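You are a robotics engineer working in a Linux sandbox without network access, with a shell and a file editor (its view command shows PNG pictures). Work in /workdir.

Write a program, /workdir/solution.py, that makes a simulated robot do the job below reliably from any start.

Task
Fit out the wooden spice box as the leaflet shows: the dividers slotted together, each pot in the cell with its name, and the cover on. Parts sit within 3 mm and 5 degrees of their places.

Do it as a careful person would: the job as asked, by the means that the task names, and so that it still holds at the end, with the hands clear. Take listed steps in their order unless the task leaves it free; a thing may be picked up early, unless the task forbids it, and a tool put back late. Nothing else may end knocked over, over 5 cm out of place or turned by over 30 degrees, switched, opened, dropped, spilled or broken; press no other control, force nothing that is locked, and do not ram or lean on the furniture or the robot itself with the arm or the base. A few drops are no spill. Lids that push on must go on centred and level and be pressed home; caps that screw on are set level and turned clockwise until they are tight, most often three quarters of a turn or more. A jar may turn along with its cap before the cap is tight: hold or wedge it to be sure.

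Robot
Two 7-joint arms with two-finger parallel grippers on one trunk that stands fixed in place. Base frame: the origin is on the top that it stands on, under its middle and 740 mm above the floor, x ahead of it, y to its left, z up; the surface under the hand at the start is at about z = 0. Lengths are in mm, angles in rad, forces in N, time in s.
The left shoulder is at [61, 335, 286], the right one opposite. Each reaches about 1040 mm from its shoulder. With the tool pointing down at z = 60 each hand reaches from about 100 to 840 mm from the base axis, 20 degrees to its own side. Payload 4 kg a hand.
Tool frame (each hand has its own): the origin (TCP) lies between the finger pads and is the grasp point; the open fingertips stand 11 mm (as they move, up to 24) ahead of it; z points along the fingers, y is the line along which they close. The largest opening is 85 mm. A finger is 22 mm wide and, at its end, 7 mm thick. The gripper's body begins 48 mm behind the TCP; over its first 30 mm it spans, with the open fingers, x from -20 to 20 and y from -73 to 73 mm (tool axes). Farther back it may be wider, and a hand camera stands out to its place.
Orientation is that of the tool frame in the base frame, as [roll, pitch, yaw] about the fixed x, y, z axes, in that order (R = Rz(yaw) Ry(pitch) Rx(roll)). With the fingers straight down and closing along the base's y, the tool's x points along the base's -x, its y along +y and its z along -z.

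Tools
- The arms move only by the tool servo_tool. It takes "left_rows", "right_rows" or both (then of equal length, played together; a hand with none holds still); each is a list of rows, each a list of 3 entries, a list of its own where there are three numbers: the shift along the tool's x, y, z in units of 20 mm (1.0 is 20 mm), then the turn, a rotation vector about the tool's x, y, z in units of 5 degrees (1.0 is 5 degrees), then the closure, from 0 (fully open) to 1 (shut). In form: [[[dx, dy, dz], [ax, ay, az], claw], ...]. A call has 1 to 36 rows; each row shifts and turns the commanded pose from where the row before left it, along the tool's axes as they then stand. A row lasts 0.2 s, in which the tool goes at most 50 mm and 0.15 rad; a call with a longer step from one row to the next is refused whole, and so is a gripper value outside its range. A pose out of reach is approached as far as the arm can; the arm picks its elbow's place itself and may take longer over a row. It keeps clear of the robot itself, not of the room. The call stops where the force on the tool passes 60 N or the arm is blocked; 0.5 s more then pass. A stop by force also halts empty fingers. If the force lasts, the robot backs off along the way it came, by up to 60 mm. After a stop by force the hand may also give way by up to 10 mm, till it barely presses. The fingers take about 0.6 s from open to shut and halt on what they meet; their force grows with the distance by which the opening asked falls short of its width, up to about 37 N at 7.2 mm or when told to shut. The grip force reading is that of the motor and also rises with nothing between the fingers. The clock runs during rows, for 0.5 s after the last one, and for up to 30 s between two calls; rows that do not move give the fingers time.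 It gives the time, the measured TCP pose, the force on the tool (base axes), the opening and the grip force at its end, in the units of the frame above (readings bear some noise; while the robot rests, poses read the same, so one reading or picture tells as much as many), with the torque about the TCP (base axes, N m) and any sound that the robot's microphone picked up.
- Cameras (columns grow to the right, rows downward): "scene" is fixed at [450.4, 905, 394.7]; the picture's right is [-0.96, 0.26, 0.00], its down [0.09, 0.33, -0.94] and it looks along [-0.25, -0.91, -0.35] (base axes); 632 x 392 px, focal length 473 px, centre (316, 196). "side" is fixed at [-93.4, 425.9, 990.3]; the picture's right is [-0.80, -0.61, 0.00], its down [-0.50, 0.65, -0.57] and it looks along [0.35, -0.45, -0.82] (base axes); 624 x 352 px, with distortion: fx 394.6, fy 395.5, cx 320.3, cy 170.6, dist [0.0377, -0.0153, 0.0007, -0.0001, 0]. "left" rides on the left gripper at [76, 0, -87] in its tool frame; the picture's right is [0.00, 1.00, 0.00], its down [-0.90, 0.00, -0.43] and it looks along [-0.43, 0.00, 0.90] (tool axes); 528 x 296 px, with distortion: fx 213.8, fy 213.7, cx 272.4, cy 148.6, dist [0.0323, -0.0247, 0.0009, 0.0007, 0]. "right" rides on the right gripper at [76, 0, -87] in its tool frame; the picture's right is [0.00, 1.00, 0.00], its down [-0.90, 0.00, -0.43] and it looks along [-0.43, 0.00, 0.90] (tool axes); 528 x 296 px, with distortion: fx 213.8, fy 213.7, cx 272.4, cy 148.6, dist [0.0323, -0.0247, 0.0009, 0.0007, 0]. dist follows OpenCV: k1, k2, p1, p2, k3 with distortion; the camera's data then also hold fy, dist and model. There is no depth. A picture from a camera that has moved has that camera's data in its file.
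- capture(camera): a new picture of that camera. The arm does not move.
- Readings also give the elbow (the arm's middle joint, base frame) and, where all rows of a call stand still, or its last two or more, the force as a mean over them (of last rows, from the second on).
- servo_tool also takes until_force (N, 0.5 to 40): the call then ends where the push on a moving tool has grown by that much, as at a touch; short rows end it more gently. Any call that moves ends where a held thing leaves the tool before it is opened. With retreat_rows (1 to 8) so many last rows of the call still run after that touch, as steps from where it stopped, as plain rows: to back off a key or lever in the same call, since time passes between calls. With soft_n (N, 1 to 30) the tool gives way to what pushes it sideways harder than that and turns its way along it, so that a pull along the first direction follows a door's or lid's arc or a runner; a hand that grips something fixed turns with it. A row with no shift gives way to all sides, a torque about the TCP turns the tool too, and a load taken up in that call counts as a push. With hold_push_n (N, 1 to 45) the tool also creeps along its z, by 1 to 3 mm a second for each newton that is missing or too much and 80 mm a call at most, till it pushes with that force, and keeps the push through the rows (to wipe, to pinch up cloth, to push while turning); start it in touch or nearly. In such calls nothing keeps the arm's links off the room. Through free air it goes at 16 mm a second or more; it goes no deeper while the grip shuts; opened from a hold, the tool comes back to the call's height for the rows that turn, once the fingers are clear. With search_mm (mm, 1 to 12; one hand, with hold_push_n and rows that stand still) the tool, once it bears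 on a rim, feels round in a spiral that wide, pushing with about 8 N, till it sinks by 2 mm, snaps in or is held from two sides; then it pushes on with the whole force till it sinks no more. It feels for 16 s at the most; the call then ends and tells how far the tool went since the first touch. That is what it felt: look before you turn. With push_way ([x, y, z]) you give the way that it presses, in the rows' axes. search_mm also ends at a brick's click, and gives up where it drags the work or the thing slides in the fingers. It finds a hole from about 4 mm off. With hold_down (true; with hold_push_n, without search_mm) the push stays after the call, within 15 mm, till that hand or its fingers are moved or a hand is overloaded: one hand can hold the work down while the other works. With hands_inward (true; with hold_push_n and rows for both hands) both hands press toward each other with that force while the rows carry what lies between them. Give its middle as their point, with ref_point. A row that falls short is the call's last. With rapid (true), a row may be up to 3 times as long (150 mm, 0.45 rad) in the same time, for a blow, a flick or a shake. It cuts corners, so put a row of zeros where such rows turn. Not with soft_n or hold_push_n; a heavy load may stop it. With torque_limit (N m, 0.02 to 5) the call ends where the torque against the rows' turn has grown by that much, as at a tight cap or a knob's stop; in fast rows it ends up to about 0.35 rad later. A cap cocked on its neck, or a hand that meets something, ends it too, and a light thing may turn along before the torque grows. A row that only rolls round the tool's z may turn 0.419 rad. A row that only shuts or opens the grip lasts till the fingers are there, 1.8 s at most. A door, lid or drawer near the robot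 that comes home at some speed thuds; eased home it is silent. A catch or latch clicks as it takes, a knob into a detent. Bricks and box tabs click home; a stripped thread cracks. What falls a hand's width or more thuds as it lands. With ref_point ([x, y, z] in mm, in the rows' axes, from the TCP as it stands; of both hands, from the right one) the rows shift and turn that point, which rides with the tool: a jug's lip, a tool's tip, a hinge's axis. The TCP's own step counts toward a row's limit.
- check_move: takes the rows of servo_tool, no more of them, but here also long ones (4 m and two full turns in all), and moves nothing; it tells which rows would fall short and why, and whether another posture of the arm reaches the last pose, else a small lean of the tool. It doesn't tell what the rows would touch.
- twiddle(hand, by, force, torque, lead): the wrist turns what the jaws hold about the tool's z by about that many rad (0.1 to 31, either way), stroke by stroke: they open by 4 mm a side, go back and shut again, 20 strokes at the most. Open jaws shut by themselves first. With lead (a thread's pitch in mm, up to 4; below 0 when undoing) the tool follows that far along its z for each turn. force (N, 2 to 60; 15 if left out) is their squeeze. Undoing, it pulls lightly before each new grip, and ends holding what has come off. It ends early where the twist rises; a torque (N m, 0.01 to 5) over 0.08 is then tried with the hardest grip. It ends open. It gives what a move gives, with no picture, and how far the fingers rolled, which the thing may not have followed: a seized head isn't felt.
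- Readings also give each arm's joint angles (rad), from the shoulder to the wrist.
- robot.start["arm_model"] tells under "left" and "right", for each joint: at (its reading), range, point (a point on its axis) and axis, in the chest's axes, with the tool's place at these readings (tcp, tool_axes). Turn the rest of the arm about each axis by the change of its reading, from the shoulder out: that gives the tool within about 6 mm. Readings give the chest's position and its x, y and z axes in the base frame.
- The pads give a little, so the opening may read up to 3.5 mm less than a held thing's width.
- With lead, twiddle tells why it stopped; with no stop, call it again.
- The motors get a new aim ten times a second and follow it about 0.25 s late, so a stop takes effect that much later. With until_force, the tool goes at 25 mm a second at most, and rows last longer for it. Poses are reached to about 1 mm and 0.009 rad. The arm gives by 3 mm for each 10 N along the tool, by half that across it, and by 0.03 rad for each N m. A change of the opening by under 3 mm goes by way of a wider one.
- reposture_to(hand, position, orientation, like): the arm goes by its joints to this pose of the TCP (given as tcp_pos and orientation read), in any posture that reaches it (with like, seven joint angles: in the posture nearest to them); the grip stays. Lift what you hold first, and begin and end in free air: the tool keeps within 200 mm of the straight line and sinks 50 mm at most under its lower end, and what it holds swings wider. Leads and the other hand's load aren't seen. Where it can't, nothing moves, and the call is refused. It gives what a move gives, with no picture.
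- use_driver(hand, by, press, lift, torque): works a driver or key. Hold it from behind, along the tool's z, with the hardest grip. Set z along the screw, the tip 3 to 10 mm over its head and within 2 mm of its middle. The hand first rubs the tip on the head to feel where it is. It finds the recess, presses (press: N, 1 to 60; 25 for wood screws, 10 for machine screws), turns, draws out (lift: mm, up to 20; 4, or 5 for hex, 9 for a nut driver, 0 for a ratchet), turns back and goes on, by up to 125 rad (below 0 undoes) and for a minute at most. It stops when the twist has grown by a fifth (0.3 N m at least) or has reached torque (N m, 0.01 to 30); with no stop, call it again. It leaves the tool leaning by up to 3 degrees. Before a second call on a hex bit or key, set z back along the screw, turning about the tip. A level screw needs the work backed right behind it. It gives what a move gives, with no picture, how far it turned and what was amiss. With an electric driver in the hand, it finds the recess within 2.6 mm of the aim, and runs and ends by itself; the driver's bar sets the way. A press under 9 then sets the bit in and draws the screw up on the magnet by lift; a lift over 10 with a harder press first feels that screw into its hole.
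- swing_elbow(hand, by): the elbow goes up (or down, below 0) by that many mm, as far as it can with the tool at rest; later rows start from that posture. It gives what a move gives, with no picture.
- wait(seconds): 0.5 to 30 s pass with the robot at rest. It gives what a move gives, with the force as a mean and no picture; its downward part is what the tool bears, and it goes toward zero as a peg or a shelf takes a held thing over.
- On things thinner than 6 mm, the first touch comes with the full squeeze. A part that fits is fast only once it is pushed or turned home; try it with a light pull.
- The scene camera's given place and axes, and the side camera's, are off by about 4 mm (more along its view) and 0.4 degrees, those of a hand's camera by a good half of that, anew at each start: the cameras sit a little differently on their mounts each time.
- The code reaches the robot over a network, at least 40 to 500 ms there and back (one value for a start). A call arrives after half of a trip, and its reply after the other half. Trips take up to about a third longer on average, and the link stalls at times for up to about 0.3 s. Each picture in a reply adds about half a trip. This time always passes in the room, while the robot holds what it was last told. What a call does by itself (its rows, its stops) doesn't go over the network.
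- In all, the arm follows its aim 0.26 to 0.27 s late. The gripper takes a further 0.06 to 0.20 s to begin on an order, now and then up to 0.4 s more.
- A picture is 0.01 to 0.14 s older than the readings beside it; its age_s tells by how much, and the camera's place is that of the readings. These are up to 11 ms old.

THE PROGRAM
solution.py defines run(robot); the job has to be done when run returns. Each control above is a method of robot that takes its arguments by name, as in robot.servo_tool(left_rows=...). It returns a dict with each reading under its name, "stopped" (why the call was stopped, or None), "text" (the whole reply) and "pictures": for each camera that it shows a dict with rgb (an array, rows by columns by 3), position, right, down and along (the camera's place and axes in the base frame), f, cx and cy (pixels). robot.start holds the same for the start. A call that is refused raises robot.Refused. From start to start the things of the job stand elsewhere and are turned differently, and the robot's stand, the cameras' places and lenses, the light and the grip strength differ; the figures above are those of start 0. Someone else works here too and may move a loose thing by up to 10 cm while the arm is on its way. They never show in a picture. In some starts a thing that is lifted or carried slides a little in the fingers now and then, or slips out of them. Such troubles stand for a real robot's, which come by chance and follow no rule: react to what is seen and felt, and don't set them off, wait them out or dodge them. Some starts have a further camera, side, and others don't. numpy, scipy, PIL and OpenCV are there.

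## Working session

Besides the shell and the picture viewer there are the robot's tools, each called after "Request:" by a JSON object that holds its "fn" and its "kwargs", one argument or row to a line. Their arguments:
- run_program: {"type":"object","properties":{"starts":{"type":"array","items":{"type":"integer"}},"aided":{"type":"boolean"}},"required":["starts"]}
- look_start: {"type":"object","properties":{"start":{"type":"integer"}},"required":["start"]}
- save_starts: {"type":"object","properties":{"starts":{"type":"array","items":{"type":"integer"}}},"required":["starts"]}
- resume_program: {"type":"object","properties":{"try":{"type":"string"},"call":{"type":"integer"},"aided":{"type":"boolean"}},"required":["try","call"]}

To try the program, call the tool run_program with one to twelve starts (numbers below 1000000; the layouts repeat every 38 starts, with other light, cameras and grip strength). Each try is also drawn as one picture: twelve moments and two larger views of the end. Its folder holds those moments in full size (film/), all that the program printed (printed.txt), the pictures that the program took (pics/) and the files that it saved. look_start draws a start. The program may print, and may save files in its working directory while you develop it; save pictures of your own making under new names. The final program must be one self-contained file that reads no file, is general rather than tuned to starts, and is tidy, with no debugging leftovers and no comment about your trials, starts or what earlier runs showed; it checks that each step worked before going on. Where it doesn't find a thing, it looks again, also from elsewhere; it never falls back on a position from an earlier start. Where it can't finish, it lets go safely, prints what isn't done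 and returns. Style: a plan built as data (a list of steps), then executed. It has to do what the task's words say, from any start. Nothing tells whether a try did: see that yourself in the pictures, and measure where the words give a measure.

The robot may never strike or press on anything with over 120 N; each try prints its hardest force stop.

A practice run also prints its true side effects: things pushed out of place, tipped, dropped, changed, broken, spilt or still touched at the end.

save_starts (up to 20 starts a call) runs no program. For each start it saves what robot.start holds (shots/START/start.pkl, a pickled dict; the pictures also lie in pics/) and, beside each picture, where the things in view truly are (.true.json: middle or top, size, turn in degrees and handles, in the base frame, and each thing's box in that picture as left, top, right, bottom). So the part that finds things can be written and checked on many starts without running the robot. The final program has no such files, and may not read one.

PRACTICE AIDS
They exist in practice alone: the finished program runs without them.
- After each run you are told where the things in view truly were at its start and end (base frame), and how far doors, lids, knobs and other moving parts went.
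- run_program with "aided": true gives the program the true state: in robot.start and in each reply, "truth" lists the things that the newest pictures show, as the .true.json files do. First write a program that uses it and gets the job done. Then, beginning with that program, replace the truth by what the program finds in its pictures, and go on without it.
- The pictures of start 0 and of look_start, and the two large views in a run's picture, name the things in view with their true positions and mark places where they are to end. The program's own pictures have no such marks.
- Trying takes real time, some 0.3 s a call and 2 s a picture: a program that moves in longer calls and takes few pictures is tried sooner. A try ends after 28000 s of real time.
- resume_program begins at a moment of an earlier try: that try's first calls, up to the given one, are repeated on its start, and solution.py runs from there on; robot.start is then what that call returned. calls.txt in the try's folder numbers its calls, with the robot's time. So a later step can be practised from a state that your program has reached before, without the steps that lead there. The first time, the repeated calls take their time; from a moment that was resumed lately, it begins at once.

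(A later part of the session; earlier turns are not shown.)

```bash
cd /workdir; sed -n 1,420p src/f_job.py
```

```text
# ---------------------------------------------------------------------------------------------
# How the parts are held
# ---------------------------------------------------------------------------------------------
# width: between the pads; opening: to come and go; aim: height over its place at which a part is
# lined up; gates: heights at which it has to be free of touch; press: the force that seats it;
# slack: how far over its place it may seem to be when it is down.
Handling = namedtuple("Handling", "width opening aim gates press slack")
DIVIDER = Handling(DIVIDER_THICKNESS, 15, 33, (27, 23), 8, 2.5)
EDGEWISE = DIVIDER._replace(width=DIVIDER_HEIGHT, opening=34)
POT = Handling(2 * POT_RADIUS, 58, 6, (), 5, 7)
HANDLING = {"long": DIVIDER, "short": DIVIDER, "cover": Handling(2 * KNOB_RADIUS, 44, 11, (4,), 10, 2.5),
            **dict.fromkeys(CELLS, POT)}
HOVER, NEAR = 100.0, 28.0                       # how far back from a grip the hand stops to look
TAKING = 28.0                                   # the opening with which a hand takes a divider from the other
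SLIPS = [(0, 2, 0), (0, 8, 0), (6, 0, 0), (-6, 0, 0),       # along the tool's x and z, and degrees about its y
         *[(0, 3, way * angle) for angle in (10, 20, 32, 45) for way in (1, -1)]]
EASY_LEANS, STEEP_LEANS, ALL_LEANS = range(-30, 31, 10), range(-60, 61, 15), range(-150, 151, 15)
IN_GUIDES = np.array([0.1, 0.2, 8, 0.003, 0.08, 0.002])     # how far a slotted divider may give, in its own axes
IN_HAND = np.array([4, 1, 2, 0.01, 0.05, 0.02])             # how far a part may give, in the tool's axes


def grips_of(kind, leans):
    """Tool poses in a part's frame; the tool may lean about the line along which the fingers close."""
    grips = []
    for lean in np.array(leans) * DEG:
        if kind in DIVIDER_HALF:
            yaws, touch, beyond = (0, 180), (-18, 0, DIVIDER_HEIGHT / 2 - 9), 7 - 9 * abs(np.sin(lean))
        elif kind == "cover":
            yaws, touch, beyond = range(0, 360, 30), (0, 0, KNOB_TOP - 7), 10 - 9 * abs(np.sin(lean))
        else:
            yaws, touch, beyond = range(0, 360, 15), (0, 0, POT_HEIGHT / 2 + 16 * np.cos(lean)), 5.5
        grips += [turn(z=yaw * DEG) @ shift(*touch) @ DOWN @ turn(y=lean)
                  @ shift(z=beyond - fingertip(HANDLING[kind].width)) for yaw in yaws]
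    return np.array(grips)


def edge_grips(kind):
    """Tool poses just short of a lying divider's long edges, toward one end, which leaves room for a second hand."""
    choices = grid(np.arange(36, DIVIDER_HALF[kind] - 5, 10), (-1, 1), (-1, 1), (0, np.pi), np.array(EASY_LEANS) * DEG)
    return np.array([shift(end * x) @ turn(x=face * 90 * DEG) @ turn(z=yaw) @ shift(z=-5) @ turn(y=lean)
                     @ shift(z=-fingertip(DIVIDER_HEIGHT) - 11 * abs(np.tan(lean))) for x, end, face, yaw, lean in choices])


END_GRIPS = np.array([flat(0, 0, POT_HEIGHT / 2, yaw * DEG) @ turn(y=90 * DEG) @ turn(z=side * 90 * DEG)
                      @ shift(z=-8 - fingertip(POT_HEIGHT)) for yaw, side in grid(range(0, 360, 15), (-1, 1))])


OFFERS = np.array([flat(x, y, z, yaw * DEG) @ turn(x=roll * DEG) for x, y, z, yaw, roll in grid(
    (240, 320, 400), (-120, 0, 120), (170, 250, 330), (-40, -20, 0, 20, 40, 140, 160, 180, 200, 220), (-45, 45))])


def handling_of(kind, grip):
    return EDGEWISE if kind in DIVIDER_HALF and abs(grip[2, 1]) > 0.9 else HANDLING[kind]


def balls_round(thing):
    """Balls that fill a thing, as rows of x, y, z, radius."""
    low, high = thing.shape.low, thing.shape.high
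    if thing.kind in CELLS:
        return np.c_[carry(thing.pose, np.vstack([ring(16, 10, 8), ring(16, 38, 8)])), np.full(16, 10)]
    radius = 13.0
    axes = [np.linspace(a + radius, b - radius, int((b - a) / 24) + 1) if b - a > 2 * radius else [(a + b) / 2]
            for a, b in zip(low, high)]
    centres = carry(thing.pose, grid(*axes[:2], axes[2][:1]))
    return np.c_[centres, np.full(len(centres), radius)]


# ---------------------------------------------------------------------------------------------
# What is where
# ---------------------------------------------------------------------------------------------
PARKED = {"left": pointing_down((440, -45, 700), 135 * DEG, 60 * DEG), "right": HOMES["right"]}
LOOKOUTS = [[("right", pointing_down((350, -224, 430), 90 * DEG)),
             ("right", pointing_down((350, -540, 430), 90 * DEG, 30 * DEG)), ("right", HOMES["right"]),
             ("left", HOMES["left"]), ("left", pointing_down((300, 170, 440), 90 * DEG, -20 * DEG))],
            [("right", pointing_down((450, -540, 380), 150 * DEG)), ("right", pointing_down((230, -580, 380), 0)),
             ("right", pointing_down((280, -100, 380), 180 * DEG)),
             ("left", pointing_down((300, 330, 400), 180 * DEG))]]
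TABLE = (450, -110), (540, 790), 4              # the middle, half size and cell of a chart of all within reach
KINDS = {"box": "box", "cover": "cover", "long divider": "long", "left divider": "short", "right divider": "short",
         **{name: name for name in CELLS}}


def viewpoints(point, leans, offsets):
    """Tool poses, turned every way and at these leans, with the camera at these offsets from a point."""
    return np.array([pointing_down(point, yaw * DEG, lean * DEG) @ shift(*offset - CAMERA_AT)
                     for yaw in range(0, 360, 20) for lean in leans for offset in np.array(offsets)])


class Scene:
    """The two arms and what they know of the things on the table."""

    def __init__(self, robot):
        self.robot = robot
        self.arms = {side: Arm(robot, side) for side in ("left", "right")}
        self.things = {}
        self.placed = {}                        # poses in the box's frame of the parts that are in it
        self.held = self.grip = None            # the name of what the working arm holds; its pose in the tool frame
        self.arm = self.arms["right"]
        self.table = None                       # the chart of the survey
        self.fixed = [capsule([0, 0, 0], [0, 0, 40], 70), capsule([0, 0, 80], [-200, 0, 900], 45)]
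        self.fixed += [capsule(arm.shoulder * [1, 1, 0], arm.shoulder, 52) for arm in self.arms.values()]

    def others(self, name):
        return [thing for other, thing in self.things.items() if other != name]

    def model(self, name):
        """A copy of a thing that may be fitted to pictures, and the other things; the box comes with its pots."""
        thing, pots = copy.copy(self.things[name]), [pot for pot in CELLS if name == "box" and pot in self.placed]
        if pots:
            thing.shape = Shape(sum((pot_solids(pot, *self.placed[pot][:3, 3]) for pot in pots), box_solids()))
        return thing, [self.things[other] for other in self.things if other != name and other not in pots]

    def solids(self, but=None):
        """The floor and all that stands on it; only for a divider may the fingers go lower than the boards."""
        return [wall([0, 0, -1], 0 if KINDS.get(but) in DIVIDER_HALF else -BOARD_Z), *self.fixed,
                *[thing.distance for name, thing in self.things.items() if name not in (but, self.held)]]

    def partner(self, arm):
        return self.arms["left" if arm.side == "right" else "right"]

    def obstacles(self, arm, but=None):
        """What an arm has to avoid once the other one is parked."""
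        return self.solids(but) + self.partner(arm).solids(PARKED[self.partner(arm).side], 25)

    # -- getting about --
    def rise(self):
        """Bring both hands from wherever they start to above everything."""
        for side in ("right", "left"):
            self.arm = self.arms[side]
            self.arm.go_home()

    def travel(self, arm, pose):
        held = [self.things[self.held].distance] if self.held and arm is not self.arm else []
        arm.go(pose, self.solids() + self.partner(arm).solids() + held)

    def park(self, arm):
        if not arm.at(PARKED[arm.side]):
            self.travel(arm, PARKED[arm.side])

    def go(self, pose):
        """Move the working arm, with the other one out of its way."""
        self.park(self.partner(self.arm))
        self.travel(self.arm, pose)

    def look_at(self, point, height=200, slant=0.55, roll=None, arms=None, away=0):
        """Look at a point from so high over it and at this slant, with the camera so far away from where it is."""
        poses = viewpoints(point, (0, -20, 20, -40, 40), [(slant * height, 0, -height)])
        moved = np.linalg.norm((poses - self.arm.pose)[:, :3] @ np.r_[CAMERA_AT, 1], axis=-1)
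        options = []
        for arm in arms or self.arms.values():
            costs = arm.costs([poses], self.obstacles(arm), arm.gap) + 2 * (arm is not self.arm)
            costs += 0.7 * np.abs(arm.roll(poses) - (arm.roll(arm.pose) if roll is None else roll))
            costs += 0.15 * np.maximum(away - moved, 0)
            options += [(costs[k], arm, poses[k]) for k in np.argsort(costs)[:3] if np.isfinite(costs[k])]
        for _, self.arm, pose in sorted(options, key=lambda option: option[0]):
            if arms is None:
                self.calibrate(self.arm)
            try:
                self.go(pose)
                return self.arm.look()
            except Trouble as trouble:
                print(trouble)
        raise Trouble(f"no camera gets to see the place {np.round(point)}")

    def post_watcher(self):
        """Bring the other hand to where its camera sees the held divider's side."""
        watcher, thing = self.partner(self.arm), self.things[self.held]
        point = thing.middle * [1, 1, 0] + [0, 0, 60]
        offsets = grid([0.4], [-0.6, 0, 0.6], [-1])
        poses = viewpoints(point, range(-45, 76, 15), np.vstack([far * unit(offsets) for far in (220, 280, 360)]))
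        sights = poses[:, :3] @ np.r_[CAMERA_AT, 1] - point
        solids = self.solids() + self.arm.solids(margin=15) + self.arm.solids(shift(z=-70) @ self.arm.pose, 15)
        costs = watcher.costs([poses], solids, watcher.gap) + 0.04 * np.linalg.norm(sights, axis=-1)
        costs += 40 * np.maximum(0.62 - np.abs(unit(sights) @ thing.pose[:3, 1]), 0)
        costs += 40 * np.maximum(np.abs(unit(sights)[:, 2] - 0.6) - 0.15, 0)
        for k in np.argsort(costs)[:min(np.isfinite(costs).sum(), 150)]:
            if watcher.route(watcher.pose, poses[k], solids) is not None:
                return self.travel(watcher, poses[k])
        raise Trouble(f"the {watcher.side} camera doesn't get to see the {self.held}")

    def side_view(self):
        """The other hand's view of the held divider, made to agree with the box where that is in it."""
        watcher = self.partner(self.arm)
        if watcher.at(PARKED[watcher.side]):
            self.post_watcher()
        view, eye, (box, others) = watcher.look(), copy.copy(watcher.eye), self.model("box")
        view.hide([carry(self.arm.pose, corners) for corners in finger_outlines(self.arm.gap) + HAND_OUTLINES])
        view.eye = eye
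        if fit(box, [view], others, FIXED, (7, 4, 2.5, 2), calibrate=eye) < 0.4:
            view.eye = watcher.eye
        return view

    def look_again(self, point, height=200):
        """Look at a point from another side than the working hand's camera does now."""
        roll = self.arm.roll(self.arm.pose)
        return self.look_at(point, height, roll=roll - np.copysign(0.85, roll), arms=[self.arm], away=80)

    def calibrate(self, arm):
        """Learn how an arm's camera sits, from looks at the box from several sides."""
        box, views = self.things["box"], []
        if arm.eye.calibrated:
            return
        way = np.sign(arm.roll(arm.pose)) or 1.0
        for height, slant, roll in ((200, 0.3, 1.5), (200, 0.75, 0), (140, 0.35, 0), (180, 0.3, -1.5)):
            before = box.middle
            views.append(self.look_at(before, height, slant, way * roll, [arm]))
            self.find("box", views[-1])
            self.move("box", flat(*box.pose[:2, 3], 0, yaw_of(box.pose)))
            if len(views) > 1 and np.linalg.norm(box.middle - before) > 14:
                raise Trouble("the box has moved")
        box, others = self.model("box")
        if fit(box, views, others, reaches=(10, 7, 4, 2.5, 2), calibrate=arm.eye) < 0.5:
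            arm.eye.correction = np.eye(4)
            raise Trouble("the looks at the box don't agree")
        self.move("box", box.pose)
        arm.eye.calibrated = True

    # -- finding things --
    def look_out(self, lookouts):
        views = []
        for side, pose in sorted(lookouts, key=lambda lookout: lookout[0] != self.arm.side):
            try:
                self.arm = self.arms[side]
                self.go(pose)
                views.append(self.arm.look())
            except Trouble as trouble:
                print(trouble)
        return views

    def survey(self):
        """Look over the whole table and find all things."""
        views = []
        for lookouts in LOOKOUTS:
            views += self.look_out(lookouts)
            try:
                return self.take_stock(views)
            except Lost as lost:
                print(lost)
        raise Trouble("not all things were found")

    def take_stock(self, views):
        def best(name, pattern, yaws, z=0.0, least=0.5):
            score, pose = Chart(rest, *TABLE).best(pattern, yaws * DEG, shift(z=z))
            if score < least:
                raise Lost(name)
            return pose

        def note(name, *sought):
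            self.things[name] = Thing(KINDS[name], best(name, *sought))
            return [view.beside([self.things[name]]) for view in rest]

        rest = views
        if "leaflet" not in self.things:
            foot = best("leaflet", leaflet_pattern(), np.arange(-165, -14, 1.5), least=0.7)
            self.fixed += [wall(*side) for side in walls(Chart(views, *TABLE), foot)] + [Thing("stand", foot).distance]
            self.things["leaflet"] = Thing("leaflet", foot @ turn(x=-LEAFLET_LEAN))
        rest = [view.beside([self.things["leaflet"]]) for view in views]
        rest = note("cover", PATTERNS["cover"], np.arange(0, 180, 5), COVER_REST)
        rest = note("box", EMPTY_BOX, np.arange(0, 360, 6))
        for name, kind in KINDS.items():
            if kind in DIVIDER_HALF:
                rest = note(name, PATTERNS[kind], np.arange(0, 180, 3), RACK_Z)
        table = Chart(rest, *TABLE)
        self.take_stock_of_pots(views, table)
        self.table = table

    def take_stock_of_pots(self, views, table):
        """Look closely at the likely places till all pots are found, and name them by colour and label."""
        known = [thing for name, thing in self.things.items() if name not in CELLS]
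        places = pot_places(table, known)
        places = places[np.min([solid(np.c_[places, np.full(len(places), 40)]) for solid in self.fixed], 0) > 15]
        pots, close = [], []
        for place in places[:len(CELLS) + 3]:
            if len(pots) == len(CELLS) or any(np.linalg.norm(pot.middle[:2] - place) < 35 for pot in pots):
                continue
            view = self.look_at(np.r_[place, 30])
            found = [(*find_pot([view], place, known + pots), view)]
            if found[0][0] < 0.6:
                view = self.look_again(np.r_[place, 30])
                found.append((*find_pot([view], place, known + pots), view))
            share, pose, view = best_of(found)
            if share > 0.42:
                pots.append(Thing("salt", pose))
                close.append(view)
        if len(pots) < len(CELLS):
            raise Lost("last pot")
        labels = [[read_label(name, pot.pose, view) for name in CELLS] for pot, view in zip(pots, close)]
        scores = [np.log(np.array([*spice_scores(pot.pose, views + close).values()]) + 0.02)
                  + 8 * np.maximum([clearness for clearness, _ in row], LEGIBLE) for pot, row in zip(pots, labels)]
        for name, row in zip(CELLS, linear_sum_assignment(np.transpose(scores), maximize=True)[1]):
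            clearness, pose = labels[row][list(CELLS).index(name)]
            self.things[name] = Thing(name, pose if clearness > LEGIBLE else pots[row].pose)

    def refine(self, name, view, reaches=(4, 2.5, 2), least=0.0):
        """Correct a thing's pose from a view, unless less than a share of its edges fit; give that share."""
        thing, others = self.model(name)
        if name in CELLS:
            share, thing.pose = fit_pot(name, [thing.pose], [view], others, reaches)
        else:
            level = name != "cover" and view.eye.calibrated
            share = fit(thing, [view], others, ON_TABLE if level else PROPPED, reaches)
        if share >= least:
            self.move(name, thing.pose)
        return share

    def move(self, name, pose):
        """Note a thing's new pose; the box takes along what is in it."""
        self.things[name].pose = pose
        if name == "box":
            for part, place in self.placed.items():
                self.things[part].pose = pose @ place

    def locate_pot(self, name, view):
        pot, others = self.things[name], self.others(name)
        if self.refine(name, view, (7, 4, 2.5, 2), least=0.5) >= 0.5:
            return
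        for place in pot_places(Chart([view.beside(others)], pot.middle[:2], 170, 3), others)[:2]:
            share, pose = find_pot([view], place, others, name)
            unmoved = np.linalg.norm(Thing(name, pose).middle - pot.middle) < 10
            if share > 0.3 and unmoved or share > 0.45 and spice_scores(pose, [view])[name] > 0.1:
                return self.move(name, pose)
        raise Lost(name)

    def locate(self, name, view):
        """Find a thing in a close view, though it may have been shifted by a hand's width."""
        if name in CELLS:
            return self.locate_pot(name, view)
        thing, fits = self.things[name], []
        before, (slope, roll) = thing.pose, slope_and_roll(thing.pose)

        def attempt(pose, reaches):
            self.move(name, pose)
            fits.append((self.refine(name, view, reaches), thing.pose))
            return fits[-1][0]

        if max(attempt(before, (3, 2)), attempt(before, (6, 4, 2.5, 2))) < 0.65 or thing.kind in DIVIDER_HALF:
            chart, yaws = Chart([view.beside(self.others(name))], before[:2, 3], 240, 3), np.arange(-45, 46, 3) * DEG
            guess = chart.best(PATTERNS[thing.kind], yaw_of(before) + yaws, shift(z=before[2, 3]) @ slope)[1]
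            attempt(guess @ roll, (12, 8, 5, 3, 2))
        share, pose = best_of(fits)
        found = share > (0.35 if name == "box" and alike(before, pose, 4, 2 * DEG) else 0.45)
        self.move(name, pose if found else before)
        if not found:
            raise Lost(name)

    def find(self, name, view):
        """Locate a thing in a view, or else from higher up and another side."""
        try:
            self.locate(name, view)
        except Lost:
            self.locate(name, self.look_again(self.things[name].middle, 290))

    def search(self, name, place):
        """Look at a place from three sides for a thing that may lie anyhow; say whether it is there."""
        thing, others, point = self.things[name], self.others(name), np.r_[place, 20]
        views, arms = [], self.arms.values() if name == "box" else None
        for roll in np.copysign(1.1, self.arm.roll(self.arm.pose)) * np.array([1, 0, -1]):
            views.append(self.look_at(point, 220, roll=roll, arms=arms, away=80 * bool(views)))
            arms = [self.arm]
        chart = Chart([view.beside(others) for view in views], place, 240, 3)
        if name in CELLS:
            fits = [find_pot(views, place, others, name, (24, 35, 46, 58, 80))
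                    for place in pot_places(chart, rises=(0, 25, 50))[:3]]
            fits = [(share, pose) for share, pose in fits if spice_scores(pose, views)[name] > 0.05]
        else:
            fits = [fit_fallen(thing.kind, fallen_poses(thing, chart)[:3], views, others)]
        share, pose = best_of(fits or [(0.0, None)])
        if share > 0.45:
            self.move(name, pose)
        return share > 0.45

    def seek(self, name):
        """Look for a thing that has fallen or gone: round its last place, and then all over the table."""
        thing, views = self.things[name], []
        if self.search(name, thing.middle[:2]):
            return
        for lookouts in LOOKOUTS:
            views += [view.beside(self.others(name)) for view in self.look_out(lookouts)]
            chart = Chart(views, *TABLE)
            places = pot_places(chart)[:3] if name in CELLS else [fallen_poses(thing, chart)[0][:2, 3]]
            if any(self.search(name, place) for place in places):
                return
        raise Trouble(f"the {name} is nowhere to be seen")


# ---------------------------------------------------------------------------------------------
# The work
# ---------------------------------------------------------------------------------------------
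class Job(Scene):
    def __init__(self, robot):
        super().__init__(robot)
        self.origin = self.handling = None      # where the held part came from, and how it is held
        self.lost = []                          # the names of things that have to be looked for
        self.tried, self.failed = None, []      # the tool pose being worked at; those at which trouble came up

    # -- choosing --
    def costs(self, arm, name, poses, handling, least=0.0):
        """How awkward it is to take or leave a part at each of these tool poses."""
        costs = arm.costs([poses, poses @ shift(z=-NEAR), poses @ shift(z=-HOVER), shift(z=SAFE_Z) @ poses],
                          self.obstacles(arm, but=name), handling.opening, least)
        for pose in self.failed:
            costs += 5 * (np.abs(poses - pose)[:, :3] < [0.3, 0.3, 0.3, 50]).all((1, 2))
        return costs

    def choose(self, name, grips, goals, least, arms=None, frame=shift(), rolling=False):
        """The arm, grip and goal with which a part is moved most easily, or None.

        The goals are given in frame. With rolling, each is turned about the part's own axis to suit the grip.
        """
        picks, handling, options = self.things[name].pose @ grips, handling_of(KINDS[name], grips[0]), []
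        rolls = np.array([turn(z=-np.arctan2(grip[1, 2], grip[0, 2]) * rolling) for grip in grips])
        for arm in arms or self.arms.values():
            costs = self.costs(arm, name, picks, handling, least) + 1.0 * (not arm.eye.calibrated)
            costs += 0.3 * np.abs(arm.roll(picks) - arm.roll(arm.pose)) if arm is self.arm else 1.5
            costs += 1.5 * np.abs(grips[:, 1, 1]) * (name == "cover") + 2 * (name in CELLS and arm.side == "left")
            good = np.argsort(costs)[:min(np.isfinite(costs).sum(), 50)]
            for goal in goals if len(good) else ():
                total = costs[good] + self.costs(arm, name, frame @ goal @ rolls[good] @ grips[good], handling)
                best = good[total.argmin()]
                options.append((-total.min(), arm, grips[best], goal @ rolls[best]))
```

```bash
cd /workdir; sed -n 420,840p src/f_job.py
```

```text
                options.append((-total.min(), arm, grips[best], goal @ rolls[best]))
        best = best_of(options or [(-np.inf,)])
        return best[1:] if np.isfinite(best[0]) else None

    def free_spots(self, name, arm):
        """Level poses on bare table with room for a part, on an arm's own side, some near its base and some far."""
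        bare, size = (self.table.map("table", 0) > 0.5).astype(np.uint8), self.things[name].shape.high[0]
        margin = self.table.cell * cv2.distanceTransform(cv2.medianBlur(bare, 5), cv2.DIST_L2, 3)[::6, ::6].ravel()
        points = np.c_[self.table.places[::6, ::6].reshape(-1, 2), np.full(len(margin), 30)][margin > size + 17]
        room = np.min([solid(points) for solid in self.solids(but=name)[1:]], 0) - size
        reach = np.linalg.norm((points - arm.shoulder)[:, :2], axis=-1)
        across = -np.sign(arm.shoulder[1]) * points[:, 1]
        costs = (0.3 * np.linalg.norm(points - self.things["box"].middle, axis=-1) + 4 * np.maximum(95 - room, 0)
                 + 3 * np.maximum(across - 100, 0))
        spots, free = [], room > 25
        for wanted in (350, 450, 520, 560, 600, 640):
            if free.any():
                spots.append(points[free][(costs + 3 * np.abs(reach - wanted))[free].argmin()])
                free &= np.linalg.norm(points - spots[-1], axis=-1) > 90
        return [flat(*spot[:2], 0, yaw * DEG) for spot in spots for yaw in range(0, 360, 15)]

    def choose_table(self, name, least):
        """How a pot gets nearer to going in: it is stood up, or laid so that it can be, or else laid anyhow."""
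        arm, steep = self.arms["right"], grips_of(name, STEEP_LEANS)
        spots = self.free_spots(name, arm)
        choice = self.choose(name, steep, spots, least)
        if choice or not spots:
            return choice
        lying = np.array(spots) @ shift(z=POT_RADIUS) @ turn(y=90 * DEG) @ shift(z=-POT_HEIGHT / 2)
        steep, every = steep[np.abs(steep[:, 1, 1]) > 0.99], np.r_[grips_of(name, ALL_LEANS), END_GRIPS]
        standing = np.min([self.costs(arm, name, spot @ steep, POT) for spot in spots], 0)
        costs = np.array([(standing + self.costs(arm, name, pose @ steep, POT)).min() for pose in lying])
        choice = self.choose(name, every, lying[costs < costs.min() + 3], least, rolling=True)
        return choice or self.choose(name, every, lying, least, rolling=True)

    def plan(self, step):
        """Arm, grip and goal for a step; the goal is one of its places or else a pose on the table.

        A pot that can't go straight in is first stood or laid on the table; a lying divider is only lifted.
        """
        name, thing, box = step.name, self.things[step.name], self.things["box"]
        grips = grips_of(thing.kind, EASY_LEANS)
        for least in (0, -6):                   # where there is no other way, a finger may brush past a neighbour
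            choice = self.choose(name, grips, step.places, least, frame=box.pose)
            if choice is None and thing.kind in DIVIDER_HALF:
                givers = [self.partner(arm) for arm in self.arms.values()
                          if np.isfinite(self.costs(arm, name, box.pose @ step.places[0] @ grips, DIVIDER)).any()]
                choice = (self.choose(name, edge_grips(thing.kind), [thing.pose], least, givers)
                          or self.choose(name, edge_grips(thing.kind), [thing.pose], least))
            if choice is None and name in CELLS:
                choice = self.choose_table(name, least)
            if choice:
                return choice
        raise Trouble(f"no hand can move the {name}")

    def plan_hand_over(self, step):
        """The pose in which a divider is best held out to the other hand, that hand's grip, and the place."""
        giver, taker, options = self.arm, self.partner(self.arm), []
        holds, own, other = OFFERS @ inverse(self.grip), hand_balls(giver.gap), hand_balls(TAKING)
        holding = giver.costs([holds, holds @ shift(z=-HOVER)], self.solids(), giver.gap) + 0.01 * OFFERS[:, 2, 3]
        for grip, place in itertools.product(grips_of(KINDS[step.name], (0, -20, 20)), step.places):
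            if (cdist(own[:, :3], carry(self.grip @ grip, other[:, :3])) - own[:, 3:] - other[:, 3]).min() > 10:
                takes, goal = OFFERS @ grip, self.things["box"].pose @ place
                apart = (giver.wrist(holds) - taker.wrist(takes)) @ unit(giver.shoulder - taker.shoulder)
                total = (holding + taker.costs([takes, takes @ shift(z=-HOVER)], self.solids(), TAKING)
                         + self.costs(taker, step.name, goal @ grip[None], DIVIDER) + np.where(apart > 300, 0, np.inf))
                options.append((-total.min(), OFFERS[total.argmin()], grip, place))
        if np.isinf(best_of(options or [(-np.inf,)])[0]):
            raise Trouble(f"the {step.name} can't be handed over")
        return best_of(options)[1:]

    def resting_place(self):
        """Where the held part is best put down the way it was taken: on bare table, or where it came from."""
        taken = Thing(KINDS[self.held], self.origin)
        level = shift(*-taken.middle[:2], -taken.corners[..., 2].min()) @ taken.pose
        arms = self.arms.values() if self.handling is EDGEWISE else [self.arm]
        goals = np.array([taken.pose] + [spot @ level for arm in arms for spot in self.free_spots(self.held, arm)])
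        costs = np.zeros(len(goals))
        costs[0] = 20 * (self.held != "cover")
        for arm in arms:
            cost = self.costs(arm, self.held, goals @ inverse(self.grip), self.handling)
            costs += cost if arm is self.arm else np.minimum(cost, 15)
        return goals[costs.argmin()]

    # -- picking up --
    def hover(self, step):
        """Bring a hand to where it sees a step's part and can go straight on to grip it; give grip and goal."""
        thing = self.things[step.name]
        for looks in range(6):
            arm, grip, goal = self.plan(step)
            self.handling, self.tried = handling_of(thing.kind, grip), thing.pose @ grip
            back = self.tried @ shift(z=-HOVER)
            if looks and arm is self.arm and arm.at(back, 25, 20 * DEG):
                return grip, goal
            if self.handling is EDGEWISE:
                self.calibrate(self.partner(arm))
            self.calibrate(arm)
            self.arm, arm.opening = arm, self.handling.opening
            self.go(back)
            self.find(step.name, arm.look())
            if arm.at(back) and alike(self.tried, thing.pose @ grip, 3.5, 4 * DEG):
                return grip, goal
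        raise Trouble(f"no steady grip on the {step.name} was found")

    def pick_up(self, step):
        """Take a step's part; give its goal."""
        name, thing, (grip, goal) = step.name, self.things[step.name], self.hover(step)
        arm = self.arm
        arm.slide(thing.pose @ grip @ shift(z=-NEAR))
        view = arm.look()
        for _ in range(3):
            if self.refine(name, view) < 0.3 or not alike(self.tried, thing.pose @ grip, 12, 12 * DEG):
                raise Trouble(f"the {name} has moved")
            error = untwist(inverse(view.tool) @ thing.pose @ grip)
            if np.linalg.norm(error[:3]) < 2.2 and np.linalg.norm(error[3:5]) < 3 * DEG:
                break
            if arm.feel(error, 8):
                raise Trouble(f"the fingers met something at the {name}")
            view = arm.look()
        self.origin, self.grip = thing.pose, inverse(view.tool) @ thing.pose
        if self.handling is EDGEWISE:
            self.straddle()
        if self.handling is EDGEWISE or name in CELLS:
            self.grip = shift(y=-carry(self.grip, (thing.shape.low + thing.shape.high) / 2)[1]) @ self.grip
        self.placed.pop(name, None)
        self.take(name)
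        if arm.step([0, 0, 30], rows=5, rest=0, until_force=20):
            raise Trouble(f"the {name} doesn't come up freely")
        return goal

    def straddle(self):
        """Feel down past a lying divider's edges to what it lies on."""
        arm, before = self.arm, self.arm.pose
        arm.send([np.r_[0, 0, 1, 0, 0, 0]] * 12, until_force=4)
        self.grip = inverse(arm.pose) @ before @ self.grip

    def take(self, name):
        arm = self.arm
        self.held, arm.width, arm.load = name, self.handling.width, balls_round(Thing(KINDS[name], self.grip))
        arm.set_opening(0)

    def hand_over(self, step):
        """Pass a divider that is held by its edges to the other hand, which takes it upright; give its place."""
        giver, taker, thing = self.arm, self.partner(self.arm), self.things[step.name]
        offer, grip, place = self.plan_hand_over(step)
        self.go(offer @ inverse(self.grip))
        thing.pose, taker.opening = giver.pose @ self.grip, TAKING
        self.travel(taker, thing.pose @ grip @ shift(z=-HOVER))
        self.check_hold(self.glance())
        taker.slide(thing.pose @ grip @ shift(z=-NEAR))
        if not taker.feel(untwist(inverse(taker.pose) @ thing.pose @ grip), 5):
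            taker.set_opening(0)
        if not taker.holds(DIVIDER.width):
            taker.set_opening(TAKING)
            taker.slide(taker.pose @ shift(z=-HOVER))
            raise Trouble(f"the {taker.side} hand didn't get the {step.name}")
        giver.release(45)
        giver.slide(giver.pose @ shift(z=-HOVER))
        self.arm, self.handling, self.grip = taker, DIVIDER, inverse(grip)
        thing.pose, self.origin = taker.pose @ self.grip, shift(*self.origin[:2, 3], RACK_Z)
        self.take(step.name)
        return place

    def glance(self):
        """A look by the working hand, with the held part noted where it should be."""
        view = self.arm.look()
        self.things[self.held].pose = view.tool @ self.grip
        return view

    def check_hold(self, view):
        """See how the held part sits in the fingers.

        Its own hand sees a divider edge-on, and a pot mirrors too much for small changes to be believed.
        """
        thing, others, glassy = self.things[self.held], self.others(self.held), self.held in CELLS
        views = [view, self.side_view()] if thing.kind in DIVIDER_HALF else [view]
        axes, before = view.tool @ shift(z=fingertip(self.arm.gap) - 8), thing.pose
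        centre, fits = thing.middle, []

        def attempt(slip, freedom, bonus):
            thing.pose = axes @ slip @ inverse(axes) @ before
            share = fit(thing, views, others, freedom, (7, 4, 2.5, 2), axes)
            worth = merit(thing, share, views, others, centre) / 500 if glassy else share
            fits.append((worth + bonus, share, thing.pose))
            return share

        freedom, bonus, enough = (FIXED, 0.42, 0.45) if glassy else (IN_HAND, 0.03, 0.75)
        if attempt(np.eye(4), freedom, bonus) < enough:
            for x, z, angle in SLIPS:
                attempt(shift(x, 0, z) @ turn(y=angle * DEG), IN_HAND, 0)
        thing.pose = best_of(fits)[2]
        clearness, pose = read_label(self.held, thing.pose, view) if glassy else (0.0, None)
        if clearness > LEGIBLE:
            thing.pose = shift(*(thing.pose - pose)[:3, 3]) @ pose
        elif max(share for _, share, _ in fits) < 0.33:
            raise Trouble(f"the {self.held} sits askew in the fingers")
        self.grip = inverse(view.tool) @ thing.pose

    # -- setting down --
    def line_up(self, place, height, tries=4):
        """Bring the held part to so high over its place in the box, by what the camera shows of both.

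        Gives the height reached, or None if the part is too far off to be righted down there.
        """
        arm, thing = self.arm, self.things[self.held]
        foot = [0, 0, thing.shape.low[2]]
        for left in reversed(range(tries)):
            view = self.glance()
            if self.refine("box", view, (3, 2), least=0.6) < 0.25:
                return None
            self.check_hold(view)
            goal = shift(z=height) @ self.things["box"].pose @ place
            rotation = untwist(goal @ inverse(thing.pose))[3:]
            coarse = 1.5 * DEG if thing.kind in CELLS else 0.62 * GRID_RAD
            rotation = np.round(rotation / GRID_RAD) * GRID_RAD * (np.abs(rotation) > coarse)
            turned = shift(*view.tool[:3, 3]) @ turn(*rotation) @ shift(*-view.tool[:3, 3]) @ thing.pose
            error = carry(goal, foot) - carry(turned, foot)
            if np.linalg.norm(rotation) > 6 * DEG or np.linalg.norm(error[:2]) > 10:
                return None
            if not left or (np.abs(error[:2]).max() < 0.62 * GRID_MM and not rotation.any()):
                return height - error[2]
            arm.step(np.round(error / GRID_MM) * GRID_MM, rotation, rows=1 + int(np.linalg.norm(rotation) / 0.05))

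    def lower(self, height, handling):
        """Lower the held part from this height over its place; say whether it got there."""
        arm = self.arm
        arm.step([0, 0, 0], rest=2)
        level, free = arm.pose[2, 3] - height, arm.force
        for gate in handling.gates:
            way = np.round(level + gate - arm.pose[2, 3])
            arm.step([0, 0, way], rows=int(abs(way) / 2) + 1, rest=3)
            if (arm.force - free)[2] > 2.5:
                return False
        if arm.pose[2, 3] - level > 10:
            way = np.round(level + 3 - arm.pose[2, 3])
            arm.step([0, 0, way], rows=int(-way / 2.5) + 1, rest=0, until_force=handling.press)
        way = int(level - 6 - arm.pose[2, 3])
        arm.step([0, 0, way], rows=max(abs(way), 1), rest=0, until_force=handling.press)
        return arm.pose[2, 3] - level < handling.slack

    def approach(self, place):
        """Carry the held part over its place in the box and down to where it is lined up."""
        arm, name, box = self.arm, self.held, self.things["box"]
        foot = (box.pose @ place)[2, 3] + self.things[name].shape.low[2]

        def over(height):
            return shift(z=height) @ box.pose @ place @ inverse(self.grip)

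        for _ in range(4):
            self.tried = over(0)
            self.go(over(SAFE_Z + 15 - foot))
            view = self.glance()
            self.find("box", view)
            if arm.at(over(SAFE_Z + 15 - foot), 20, 6 * DEG):
                self.check_hold(view)
            if arm.at(over(SAFE_Z + 15 - foot), 20, 6 * DEG):
                break
        else:
            raise Trouble(f"the {name} doesn't get over its place")
        arm.slide(over(SAFE_Z - 20 - foot))
        way = untwist(inverse(arm.pose) @ over(HANDLING[KINDS[name]].aim))
        return not arm.send([way / 10] * 10 + [np.zeros(6)], until_force=6)

    def set_in(self, place):
        """Put the held part in its place in the box; if it meets something, try again a little to the side."""
        arm, handling, close = self.arm, HANDLING[KINDS[self.held]], False
        for x, y in ((0, 0), (0, 0), (0, 0), (0.8, 0), (-0.8, 0), (0, 0.8), (0, -0.8), (1.6, 0), (-1.6, 0)):
            close = close or self.approach(place)
            height = self.line_up(place @ shift(x, y), handling.aim) if close else None
            close, top = height is not None, arm.pose[2, 3]
            if close and self.lower(height, handling):
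                self.let_go()
                return
            arm.step([0, 0, np.round(top - arm.pose[2, 3]) if close else 45], rows=4)
        raise Trouble(f"the {self.held} doesn't go in")

    def set_aside(self, goal):
        """Put the held part down outside the box, or where the hand is if it doesn't get there."""
        arm = self.arm
        try:
            self.go(shift(z=SAFE_Z) @ goal @ inverse(self.grip))
            self.check_hold(self.glance())
            arm.slide(shift(z=SAFE_Z - 15) @ goal @ inverse(self.grip))
        except Trouble as trouble:
            print(trouble)
        height = (arm.pose @ self.grip - goal)[2, 3]
        if not arm.step([0, 0, 15 - height], rows=int(height / 6) + 1 if height < 200 else 34, rest=0, until_force=5):
            arm.step([0, 0, -30], rows=20, rest=0, until_force=5)
        self.let_go()

    def let_go(self):
        arm = self.arm
        self.things[self.held].pose, self.held = arm.pose @ self.grip, None
        arm.release(self.handling.opening)
        arm.follow([arm.pose, arm.pose @ shift(z=-NEAR), shift(z=35) @ arm.pose @ shift(z=-NEAR)], 0.5)

    def sits(self, step):
        """See whether a part is in one of its places, and note it if so; a near thing takes a second look."""
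        name, thing, box = step.name, self.things[step.name], self.things["box"]
        place = min(step.places, key=lambda place: np.abs(box.pose @ place - thing.pose)[:3, :3].sum())
        ends, offs = np.array([thing.shape.low, thing.shape.high, thing.shape.high * [1, -1, 1]]) * [1, 1, 0], []
        seen_before = self.placed.pop(name, None) is not None
        for second, strict in enumerate(np.array([0.7, 1.0]) * (1.25 if seen_before else 1)):
            view = (self.look_again(thing.middle, 170) if second or thing.kind in DIVIDER_HALF
                    else self.look_at(thing.middle, 170) if seen_before else self.arm.look())
            if name != "cover":
                self.find("box", view)
            if thing.kind in DIVIDER_HALF:
                thing.pose = box.pose @ place
                share = fit(thing, [view], self.others(name), IN_GUIDES, axes=thing.pose)
            else:
                share = self.refine(name, view, (6, 4, 2.5, 2))
            if share < 0.4 or name in CELLS and read_label(name, thing.pose, view)[0] < LEGIBLE:
                continue
            offs.append(untwist(inverse(box.pose @ place) @ thing.pose))
            off = twist(np.mean(offs, 0))
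            if (np.hypot(*off[:2, 3]) < (4 if name == "cover" else 2.1 * strict)
                    and abs(yaw_of(off)) < 3.2 * DEG * strict and np.abs(carry(off, ends)[:, 2]).max() < 2.5):
                self.placed[name] = place @ off if name in CELLS else place
                return True
        return False

    # -- the steps: each is one try, and says whether the part is in its place after it --
    def install(self, step):
        goal = self.pick_up(step)
        if self.handling is EDGEWISE:
            goal = self.hand_over(step)
        if not any(np.allclose(goal, place) for place in step.places):
            self.set_aside(goal)
            return False
        self.set_in(goal)
        return self.sits(step)

    def look_over(self, step):
        """Check a part that was put in earlier, and put it right if it has moved."""
        return self.sits(step) if step.name in self.placed else self.install(step)

    # -- when things go wrong --
    def recover(self):
        """Go up, and put down what is still in the hand."""
        arm = self.arm
        arm.step([0, 0, 0], rest=0)
        arm.step([0, 0, np.clip(SAFE_Z + 40 - arm.pose[2, 3], 0, 60)], rows=6)
        if self.held:
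            self.set_aside(self.resting_place())

    def note_drop(self):
        """The held part is gone, and is likely to lie under the hand."""
        arm = self.arm
        print(f"the {self.held} is not between the fingers")
        self.things[self.held].pose = shift(*(arm.pose @ self.grip - self.origin)[:2, 3]) @ self.origin
        self.lost.append(self.held)
        self.held = arm.load = arm.width = None
        arm.opening = self.handling.opening

    def attempt(self, action, *details):
        """Do something, and note what goes wrong."""
        try:
            return action(*details)
        except Dropped:
            self.note_drop()
        except (Trouble, self.robot.Refused) as trouble:
            print(trouble)
            if isinstance(trouble, Lost):
                self.lost.append(trouble.name)
            elif self.tried is not None:
                self.failed.append(self.tried)

    def try_step(self, step):
        if self.table is None:
            self.survey()
        while self.lost:
            self.seek(self.lost[-1])
            self.lost.pop()
        return step.action(self, step)

    def carry_out(self, step, tries=15):
        """Do a step, starting afresh after trouble; say whether it is done."""
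        for count in range(1, tries + 1):
            if not self.held and self.attempt(self.try_step, step):
                return True
            self.attempt(self.recover)
            if count % 3 == 0 and self.table and step.name not in self.lost:
                self.lost.append(step.name)
        return False

    def stand_clear(self):
        for arm in (self.partner(self.arm), self.arm):
            self.attempt(self.park, arm)


# ---------------------------------------------------------------------------------------------
# The plan: the parts in the leaflet's order, each with its possible poses in the box's frame
# ---------------------------------------------------------------------------------------------
class Step(namedtuple("Step", "action name places")):
    def __str__(self):
        return f"{self.action.__name__.replace('_', ' ')} the {self.name}"


def either_way(x, y, z, yaw):
    return [flat(x, y, z, yaw), flat(x, y, z, yaw + np.pi)]


PLAN = [Step(Job.install, "long divider", either_way(0, 0, SLOT_Z, 0)),
        Step(Job.install, "left divider", either_way(-CROSSING, 0, SLOT_Z, np.pi / 2)),
        Step(Job.install, "right divider", either_way(CROSSING, 0, SLOT_Z, np.pi / 2)),
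        *[Step(Job.install, name, [shift(*cell, FLOOR_Z)]) for name, cell in CELLS.items()],
        *[Step(Job.look_over, name, [shift(*cell, FLOOR_Z)]) for name, cell in CELLS.items()],
        Step(Job.install, "cover", either_way(0, 0, SHOULDER_Z, 0))]


def run(robot):
    job = Job(robot)
    job.rise()
    undone = list(PLAN)
    while undone and job.carry_out(undone[0]):
        print("Done:", undone.pop(0))
    job.stand_clear()
    for step in undone:
        print("Not done:", step)
```

```bash
cd /workdir; ls runs | tail -20; cat tools/tr.sh; cat tools/rl.py; cat src/dev_rec.py; cat src/dev_drop.txt
```

```text
020_start2
020_start7
021_start42
021_start44
021_start46
021_start50
021_start51
021_start54
021_start57
021_start61
021_start65
021_start68
021_start71
021_start75
022_start13
022_start20
022_start27
022_start33
022_start4
022_start8
#!/bin/bash
# tr.sh RUN FROM TO : compact trace between call numbers
[ -n "$J" ] && X="s/JJ//" || X="s/J \\[[^]]*\\]//"
awk -v a=$2 -v b=${3:-99999} '/^#/{n=substr($1,2)+0} n>=a&&n<=b' /workdir/runs/$1/trace.txt | sed -E "$X" | sed -E 's/ \([0-9.]+s\)$//; s/ +/ /g; s/\[ /[/g' | cut -c1-${W:-150}
"""helpers for recorded runs"""
from lib import *
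import glob,os
class Run:
    def __init__(s,name):
        s.dir=glob.glob(f'/workdir/runs/{name}')[0]; s.calls=[]
        with open(s.dir+'/rec.pkl','rb') as f:
            while True:
                try: s.calls.append(pickle.load(f))
                except (EOFError,pickle.UnpicklingError): break
        s.start=s.calls[0][2]; s.eyes={'left':Eye(),'right':Eye()}; s.views={}; s.last={}
        last={'left':s.start,'right':s.start}
        for n,(name,k,r,snap) in enumerate(s.calls):
            if name=='capture':
                side=k['camera']; rd=last[side]; P=shift(*rd[side+'_tcp_pos']); P[:3,:3]=Rotation.from_euler('xyz',rd[side+'_orientation']).as_matrix()
                s.last[n]=(side,P,rd[side+'_finger_gap'])
            elif n and not isinstance(r,str):
                last[k.get('hand') or ('left' if 'left_rows' in k else 'right')]=r
        s.pics=sorted(s.last)
    def view(s,n):
        for m in s.pics:
            if m<=n and m not in s.views:
                side,P,gap=s.last[m]; pic=s.calls[m][2]['pictures'][side]
                v=View(pic,s.eyes[side],P,gap); v.raw=pic['rgb']; v.side=side; v.n=m; s.views[m]=v
        v=s.views[n]; v.eye.correction=s.calls[n][3]['corr'][v.side]; return v
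    def snap(s,n): return s.calls[n][3]
    def things(s,n): return {k:Thing(kind,P@shift(z=-12.8*(kind in DIVIDER_HALF and os.path.basename(s.dir)<'020'))) for k,(kind,P) in s.calls[n][3]['things'].items()}
    def after(s,n): return s.things(min([m for m in s.pics if m>n] or [n]))
    def truth(s,n):
        t=s.calls[n][2].get('truth',[]); return t.get('things',[]) if isinstance(t,dict) else t
def mosaic(ims,cols=2,path='/workdir/tmp/o.png'):
    h=max(i.shape[0] for i in ims); w=max(i.shape[1] for i in ims)
    ims=[np.pad(i,[[0,h-i.shape[0]],[0,w-i.shape[1]],[0,0]]) for i in ims]
    while len(ims)%cols: ims.append(ims[0]*0)
    cv2.imwrite(path,np.vstack([np.hstack(ims[i:i+cols]) for i in range(0,len(ims),cols)]))


# ======================= development only =======================
import pickle, sys, time, traceback
np.set_printoptions(precision=1, suppress=True, linewidth=200)
_TR = None
_JOB = None
def _t(*a):
    if _TR is not None:
        print(*a, file=_TR, flush=True)
def _six(P):
    u = untwist(P); return np.r_[u[:3], u[3:] / DEG]
def _pv(P):
    return np.r_[P[:3, 3], yaw_of(P) / DEG, tilt_of(P) / DEG]
class Rec:
    def __init__(s, robot, out):
        s.robot, s.start, s.Refused, s.n, s.clock, s.out = robot, robot.start, robot.Refused, 0, 0, out
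        if out: pickle.dump(('start', {}, robot.start, None), out)
    def __getattr__(s, name):
        def call(**k):
            s.n += 1
            try:
                r = getattr(s.robot, name)(**k)
            except s.Refused as e:
                _t('#%d' % s.n, name, 'REFUSED', e)
                if s.out: pickle.dump((name, k, str(e), None), s.out)
                raise
            j = _JOB
            who = [f.name for f in traceback.extract_stack()[:-1] if f.name not in ('w', 'call', 'send', 'follow', 'look', 'dsend', 'attempt')][-3:]
            snap = dict(things={n: (t.kind, t.pose.copy()) for n, t in j.things.items()}, held=j.held, grip=j.grip, who=who,
                        placed=dict(j.placed), corr={a: j.arms[a].eye.correction for a in j.arms}) if name == 'capture' else None
            if s.out: pickle.dump((name, k, r, snap), s.out); s.out.flush()
            s.clock = r.get('clock', s.clock)
            side = k.get('hand') or k.get('camera') or ('left' if 'left_rows' in k else 'right')
            if name == 'capture':
                _t('#%d %.0fs PIC %s %s' % (s.n, s.clock, side, '>'.join(who)))
            else:
                rows = k.get(side + '_rows', [])
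                _t('#%d %.0fs %s %s[%d]' % (s.n, s.clock, '>'.join(who), side[0], len(rows)), np.array(r[side + '_tcp_pos']), 'F', np.array(r[side + '_ft_force']),
                   'gap %.1f' % r[side + '_finger_gap'], 'J', np.array(r[side + '_joint angles']), ('STOP ' + str(r['stopped'])) if r['stopped'] else '',
                   ' '.join(l for l in r['text'].split('\n') if 'sound' in l.lower() or 'heard' in l.lower()))
            return r
        return call
def _wrap(cls, name, show):
    f = getattr(cls, name)
    def w(s, *a, **k):
        t0 = time.process_time()
        try:
            r = f(s, *a, **k)
        except Trouble as e:
            _t('   !', name, type(e).__name__, e); raise
        _t('   ', name, show(s, r, *a), '(%.1fs)' % (time.process_time() - t0)); return r
    setattr(cls, name, w)
_wrap(Scene, 'refine', lambda s, r, n, *a: '%s %.2f %s' % (n, r, _pv(s.things[n].pose)))
_wrap(Scene, 'locate', lambda s, r, n, *a: '%s %s' % (n, _pv(s.things[n].pose)))
_cal = Scene.calibrate
def calibrate(s, arm):
    was = arm.eye.calibrated; _cal(s, arm)
    if not was: _t('    calibrated', arm.side, _six(arm.eye.correction))
Scene.calibrate = calibrate
_wrap(Scene, 'survey', lambda s, r: ''.join('\n        %s %s' % (n, _pv(t.pose)) for n, t in s.things.items()))
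_wrap(Scene, 'search', lambda s, r, n, p: '%s at %s %s %s' % (n, p, r, _pv(s.things[n].pose)))
_wrap(Job, 'hand_over', lambda s, r, st: 'done')
_wrap(Job, 'check_hold', lambda s, r, v: 'grip %s' % _six(s.grip @ DOWN))
_wrap(Scene, 'side_view', lambda s, r: 'own' if r.eye is s.partner(s.arm).eye else _six(r.eye.correction))
_wrap(Job, 'line_up', lambda s, r, p, *a: 'height %s err %s' % (r if r is None else round(r, 1), _six(inverse(s.things['box'].pose @ p) @ s.things[s.held].pose)))
_wrap(Job, 'lower', lambda s, r, *a: r)
_wrap(Job, 'plan', lambda s, r, st: '%s %s tool %s lean %.0f' % (st.name, r[0].side, (s.things[st.name].pose @ r[1])[:3, 3], np.degrees(np.arccos(-(s.things[st.name].pose @ r[1])[2, 2]))))
_wrap(Job, 'sits', lambda s, r, st: '%s %s %s' % (st.name, r, min((_six(inverse(s.things['box'].pose @ p) @ s.things[st.name].pose) for p in st.places), key=np.linalg.norm)))
_print = print
def print(*a, **k):
    _print(*a, **k)
    if 'file' not in k and _TR is not sys.stdout: _t('>>>', *a)
_init = Job.__init__
def _newinit(s, robot):
    global _JOB
    _JOB = s; _init(s, robot)
Job.__init__ = _newinit
_run = run
def run(robot, record=True):
    global _TR
    _TR = open('trace.txt', 'w') if record else sys.stdout
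    rec = Rec(robot, open('rec.pkl', 'wb') if record else None)
    try:
        _run(rec)
    except Exception:
        _t(traceback.format_exc()); raise
    print('clock %.0f calls %d cpu %.0f' % (rec.clock, rec.n, time.process_time()))

_DROPS = None; _ARMED = None
_approach = Job.approach
def approach(s, place):
    global _DROPS, _ARMED
    if _DROPS is None:
        rng = np.random.default_rng(int(abs(s.robot.start['left_tcp_pos'][0]) * 1000 + abs(s.things['box'].pose[0, 3])) + SALT)
        _DROPS = {n: rng.uniform(0.1, 1.15) for n in KINDS if rng.uniform() < (PDIV if 'div' in n else PPOT if n in CELLS else PCOV)}
    _ARMED = _DROPS.pop(s.held, None)
    return _approach(s, place)
Job.approach = approach
_send = Arm.send
def dsend(a, steps, **o):
    global _ARMED
    if _ARMED is None or not a.width or len(steps) < 3: return _send(a, steps, **o)
    if _ARMED > 1:
        _ARMED = (_ARMED - 1) * 6; return _send(a, steps, **o)
    k = int(_ARMED * len(steps)); _ARMED = None; w, a.width = a.width, None
    rows = a.rows(steps[:k]); a.opening = w + 14; rows += a.rows((list(steps[k:]) + [np.zeros(6)] * 3)[:3]); a.opening = 0
    a.robot.servo_tool(**{a.side + '_rows': rows[:36]}); a.width = w
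    print('TEST DROP', _JOB.held)
    return _send(a, [np.zeros(6)] * 5)
Arm.send = dsend
```

```bash
cd /workdir; grep -n '>>>' runs/022_start27/trace.txt | cut -c1-220 | head -120
```

```text
142:>>> Done: install the long divider
161:>>> TEST DROP left divider
163:>>> the left divider is not between the fingers
230:>>> Done: install the left divider
251:>>> TEST DROP right divider
253:>>> the right divider is not between the fingers
337:>>> Done: install the right divider
392:>>> Done: install the turmeric
485:>>> Done: install the chilli
526:>>> Done: install the cardamom
619:>>> Done: install the salt
661:>>> Done: install the mustard
679:>>> TEST DROP cumin
681:>>> the cumin is not between the fingers
700:>>> the cumin has moved
1052:>>> Not done: install the cumin
1053:>>> Not done: look over the turmeric
1054:>>> Not done: look over the chilli
1055:>>> Not done: look over the cardamom
1056:>>> Not done: look over the salt
1057:>>> Not done: look over the mustard
1058:>>> Not done: look over the cumin
1059:>>> Not done: install the cover
1060:>>> clock 1350 calls 650 cpu 335
```

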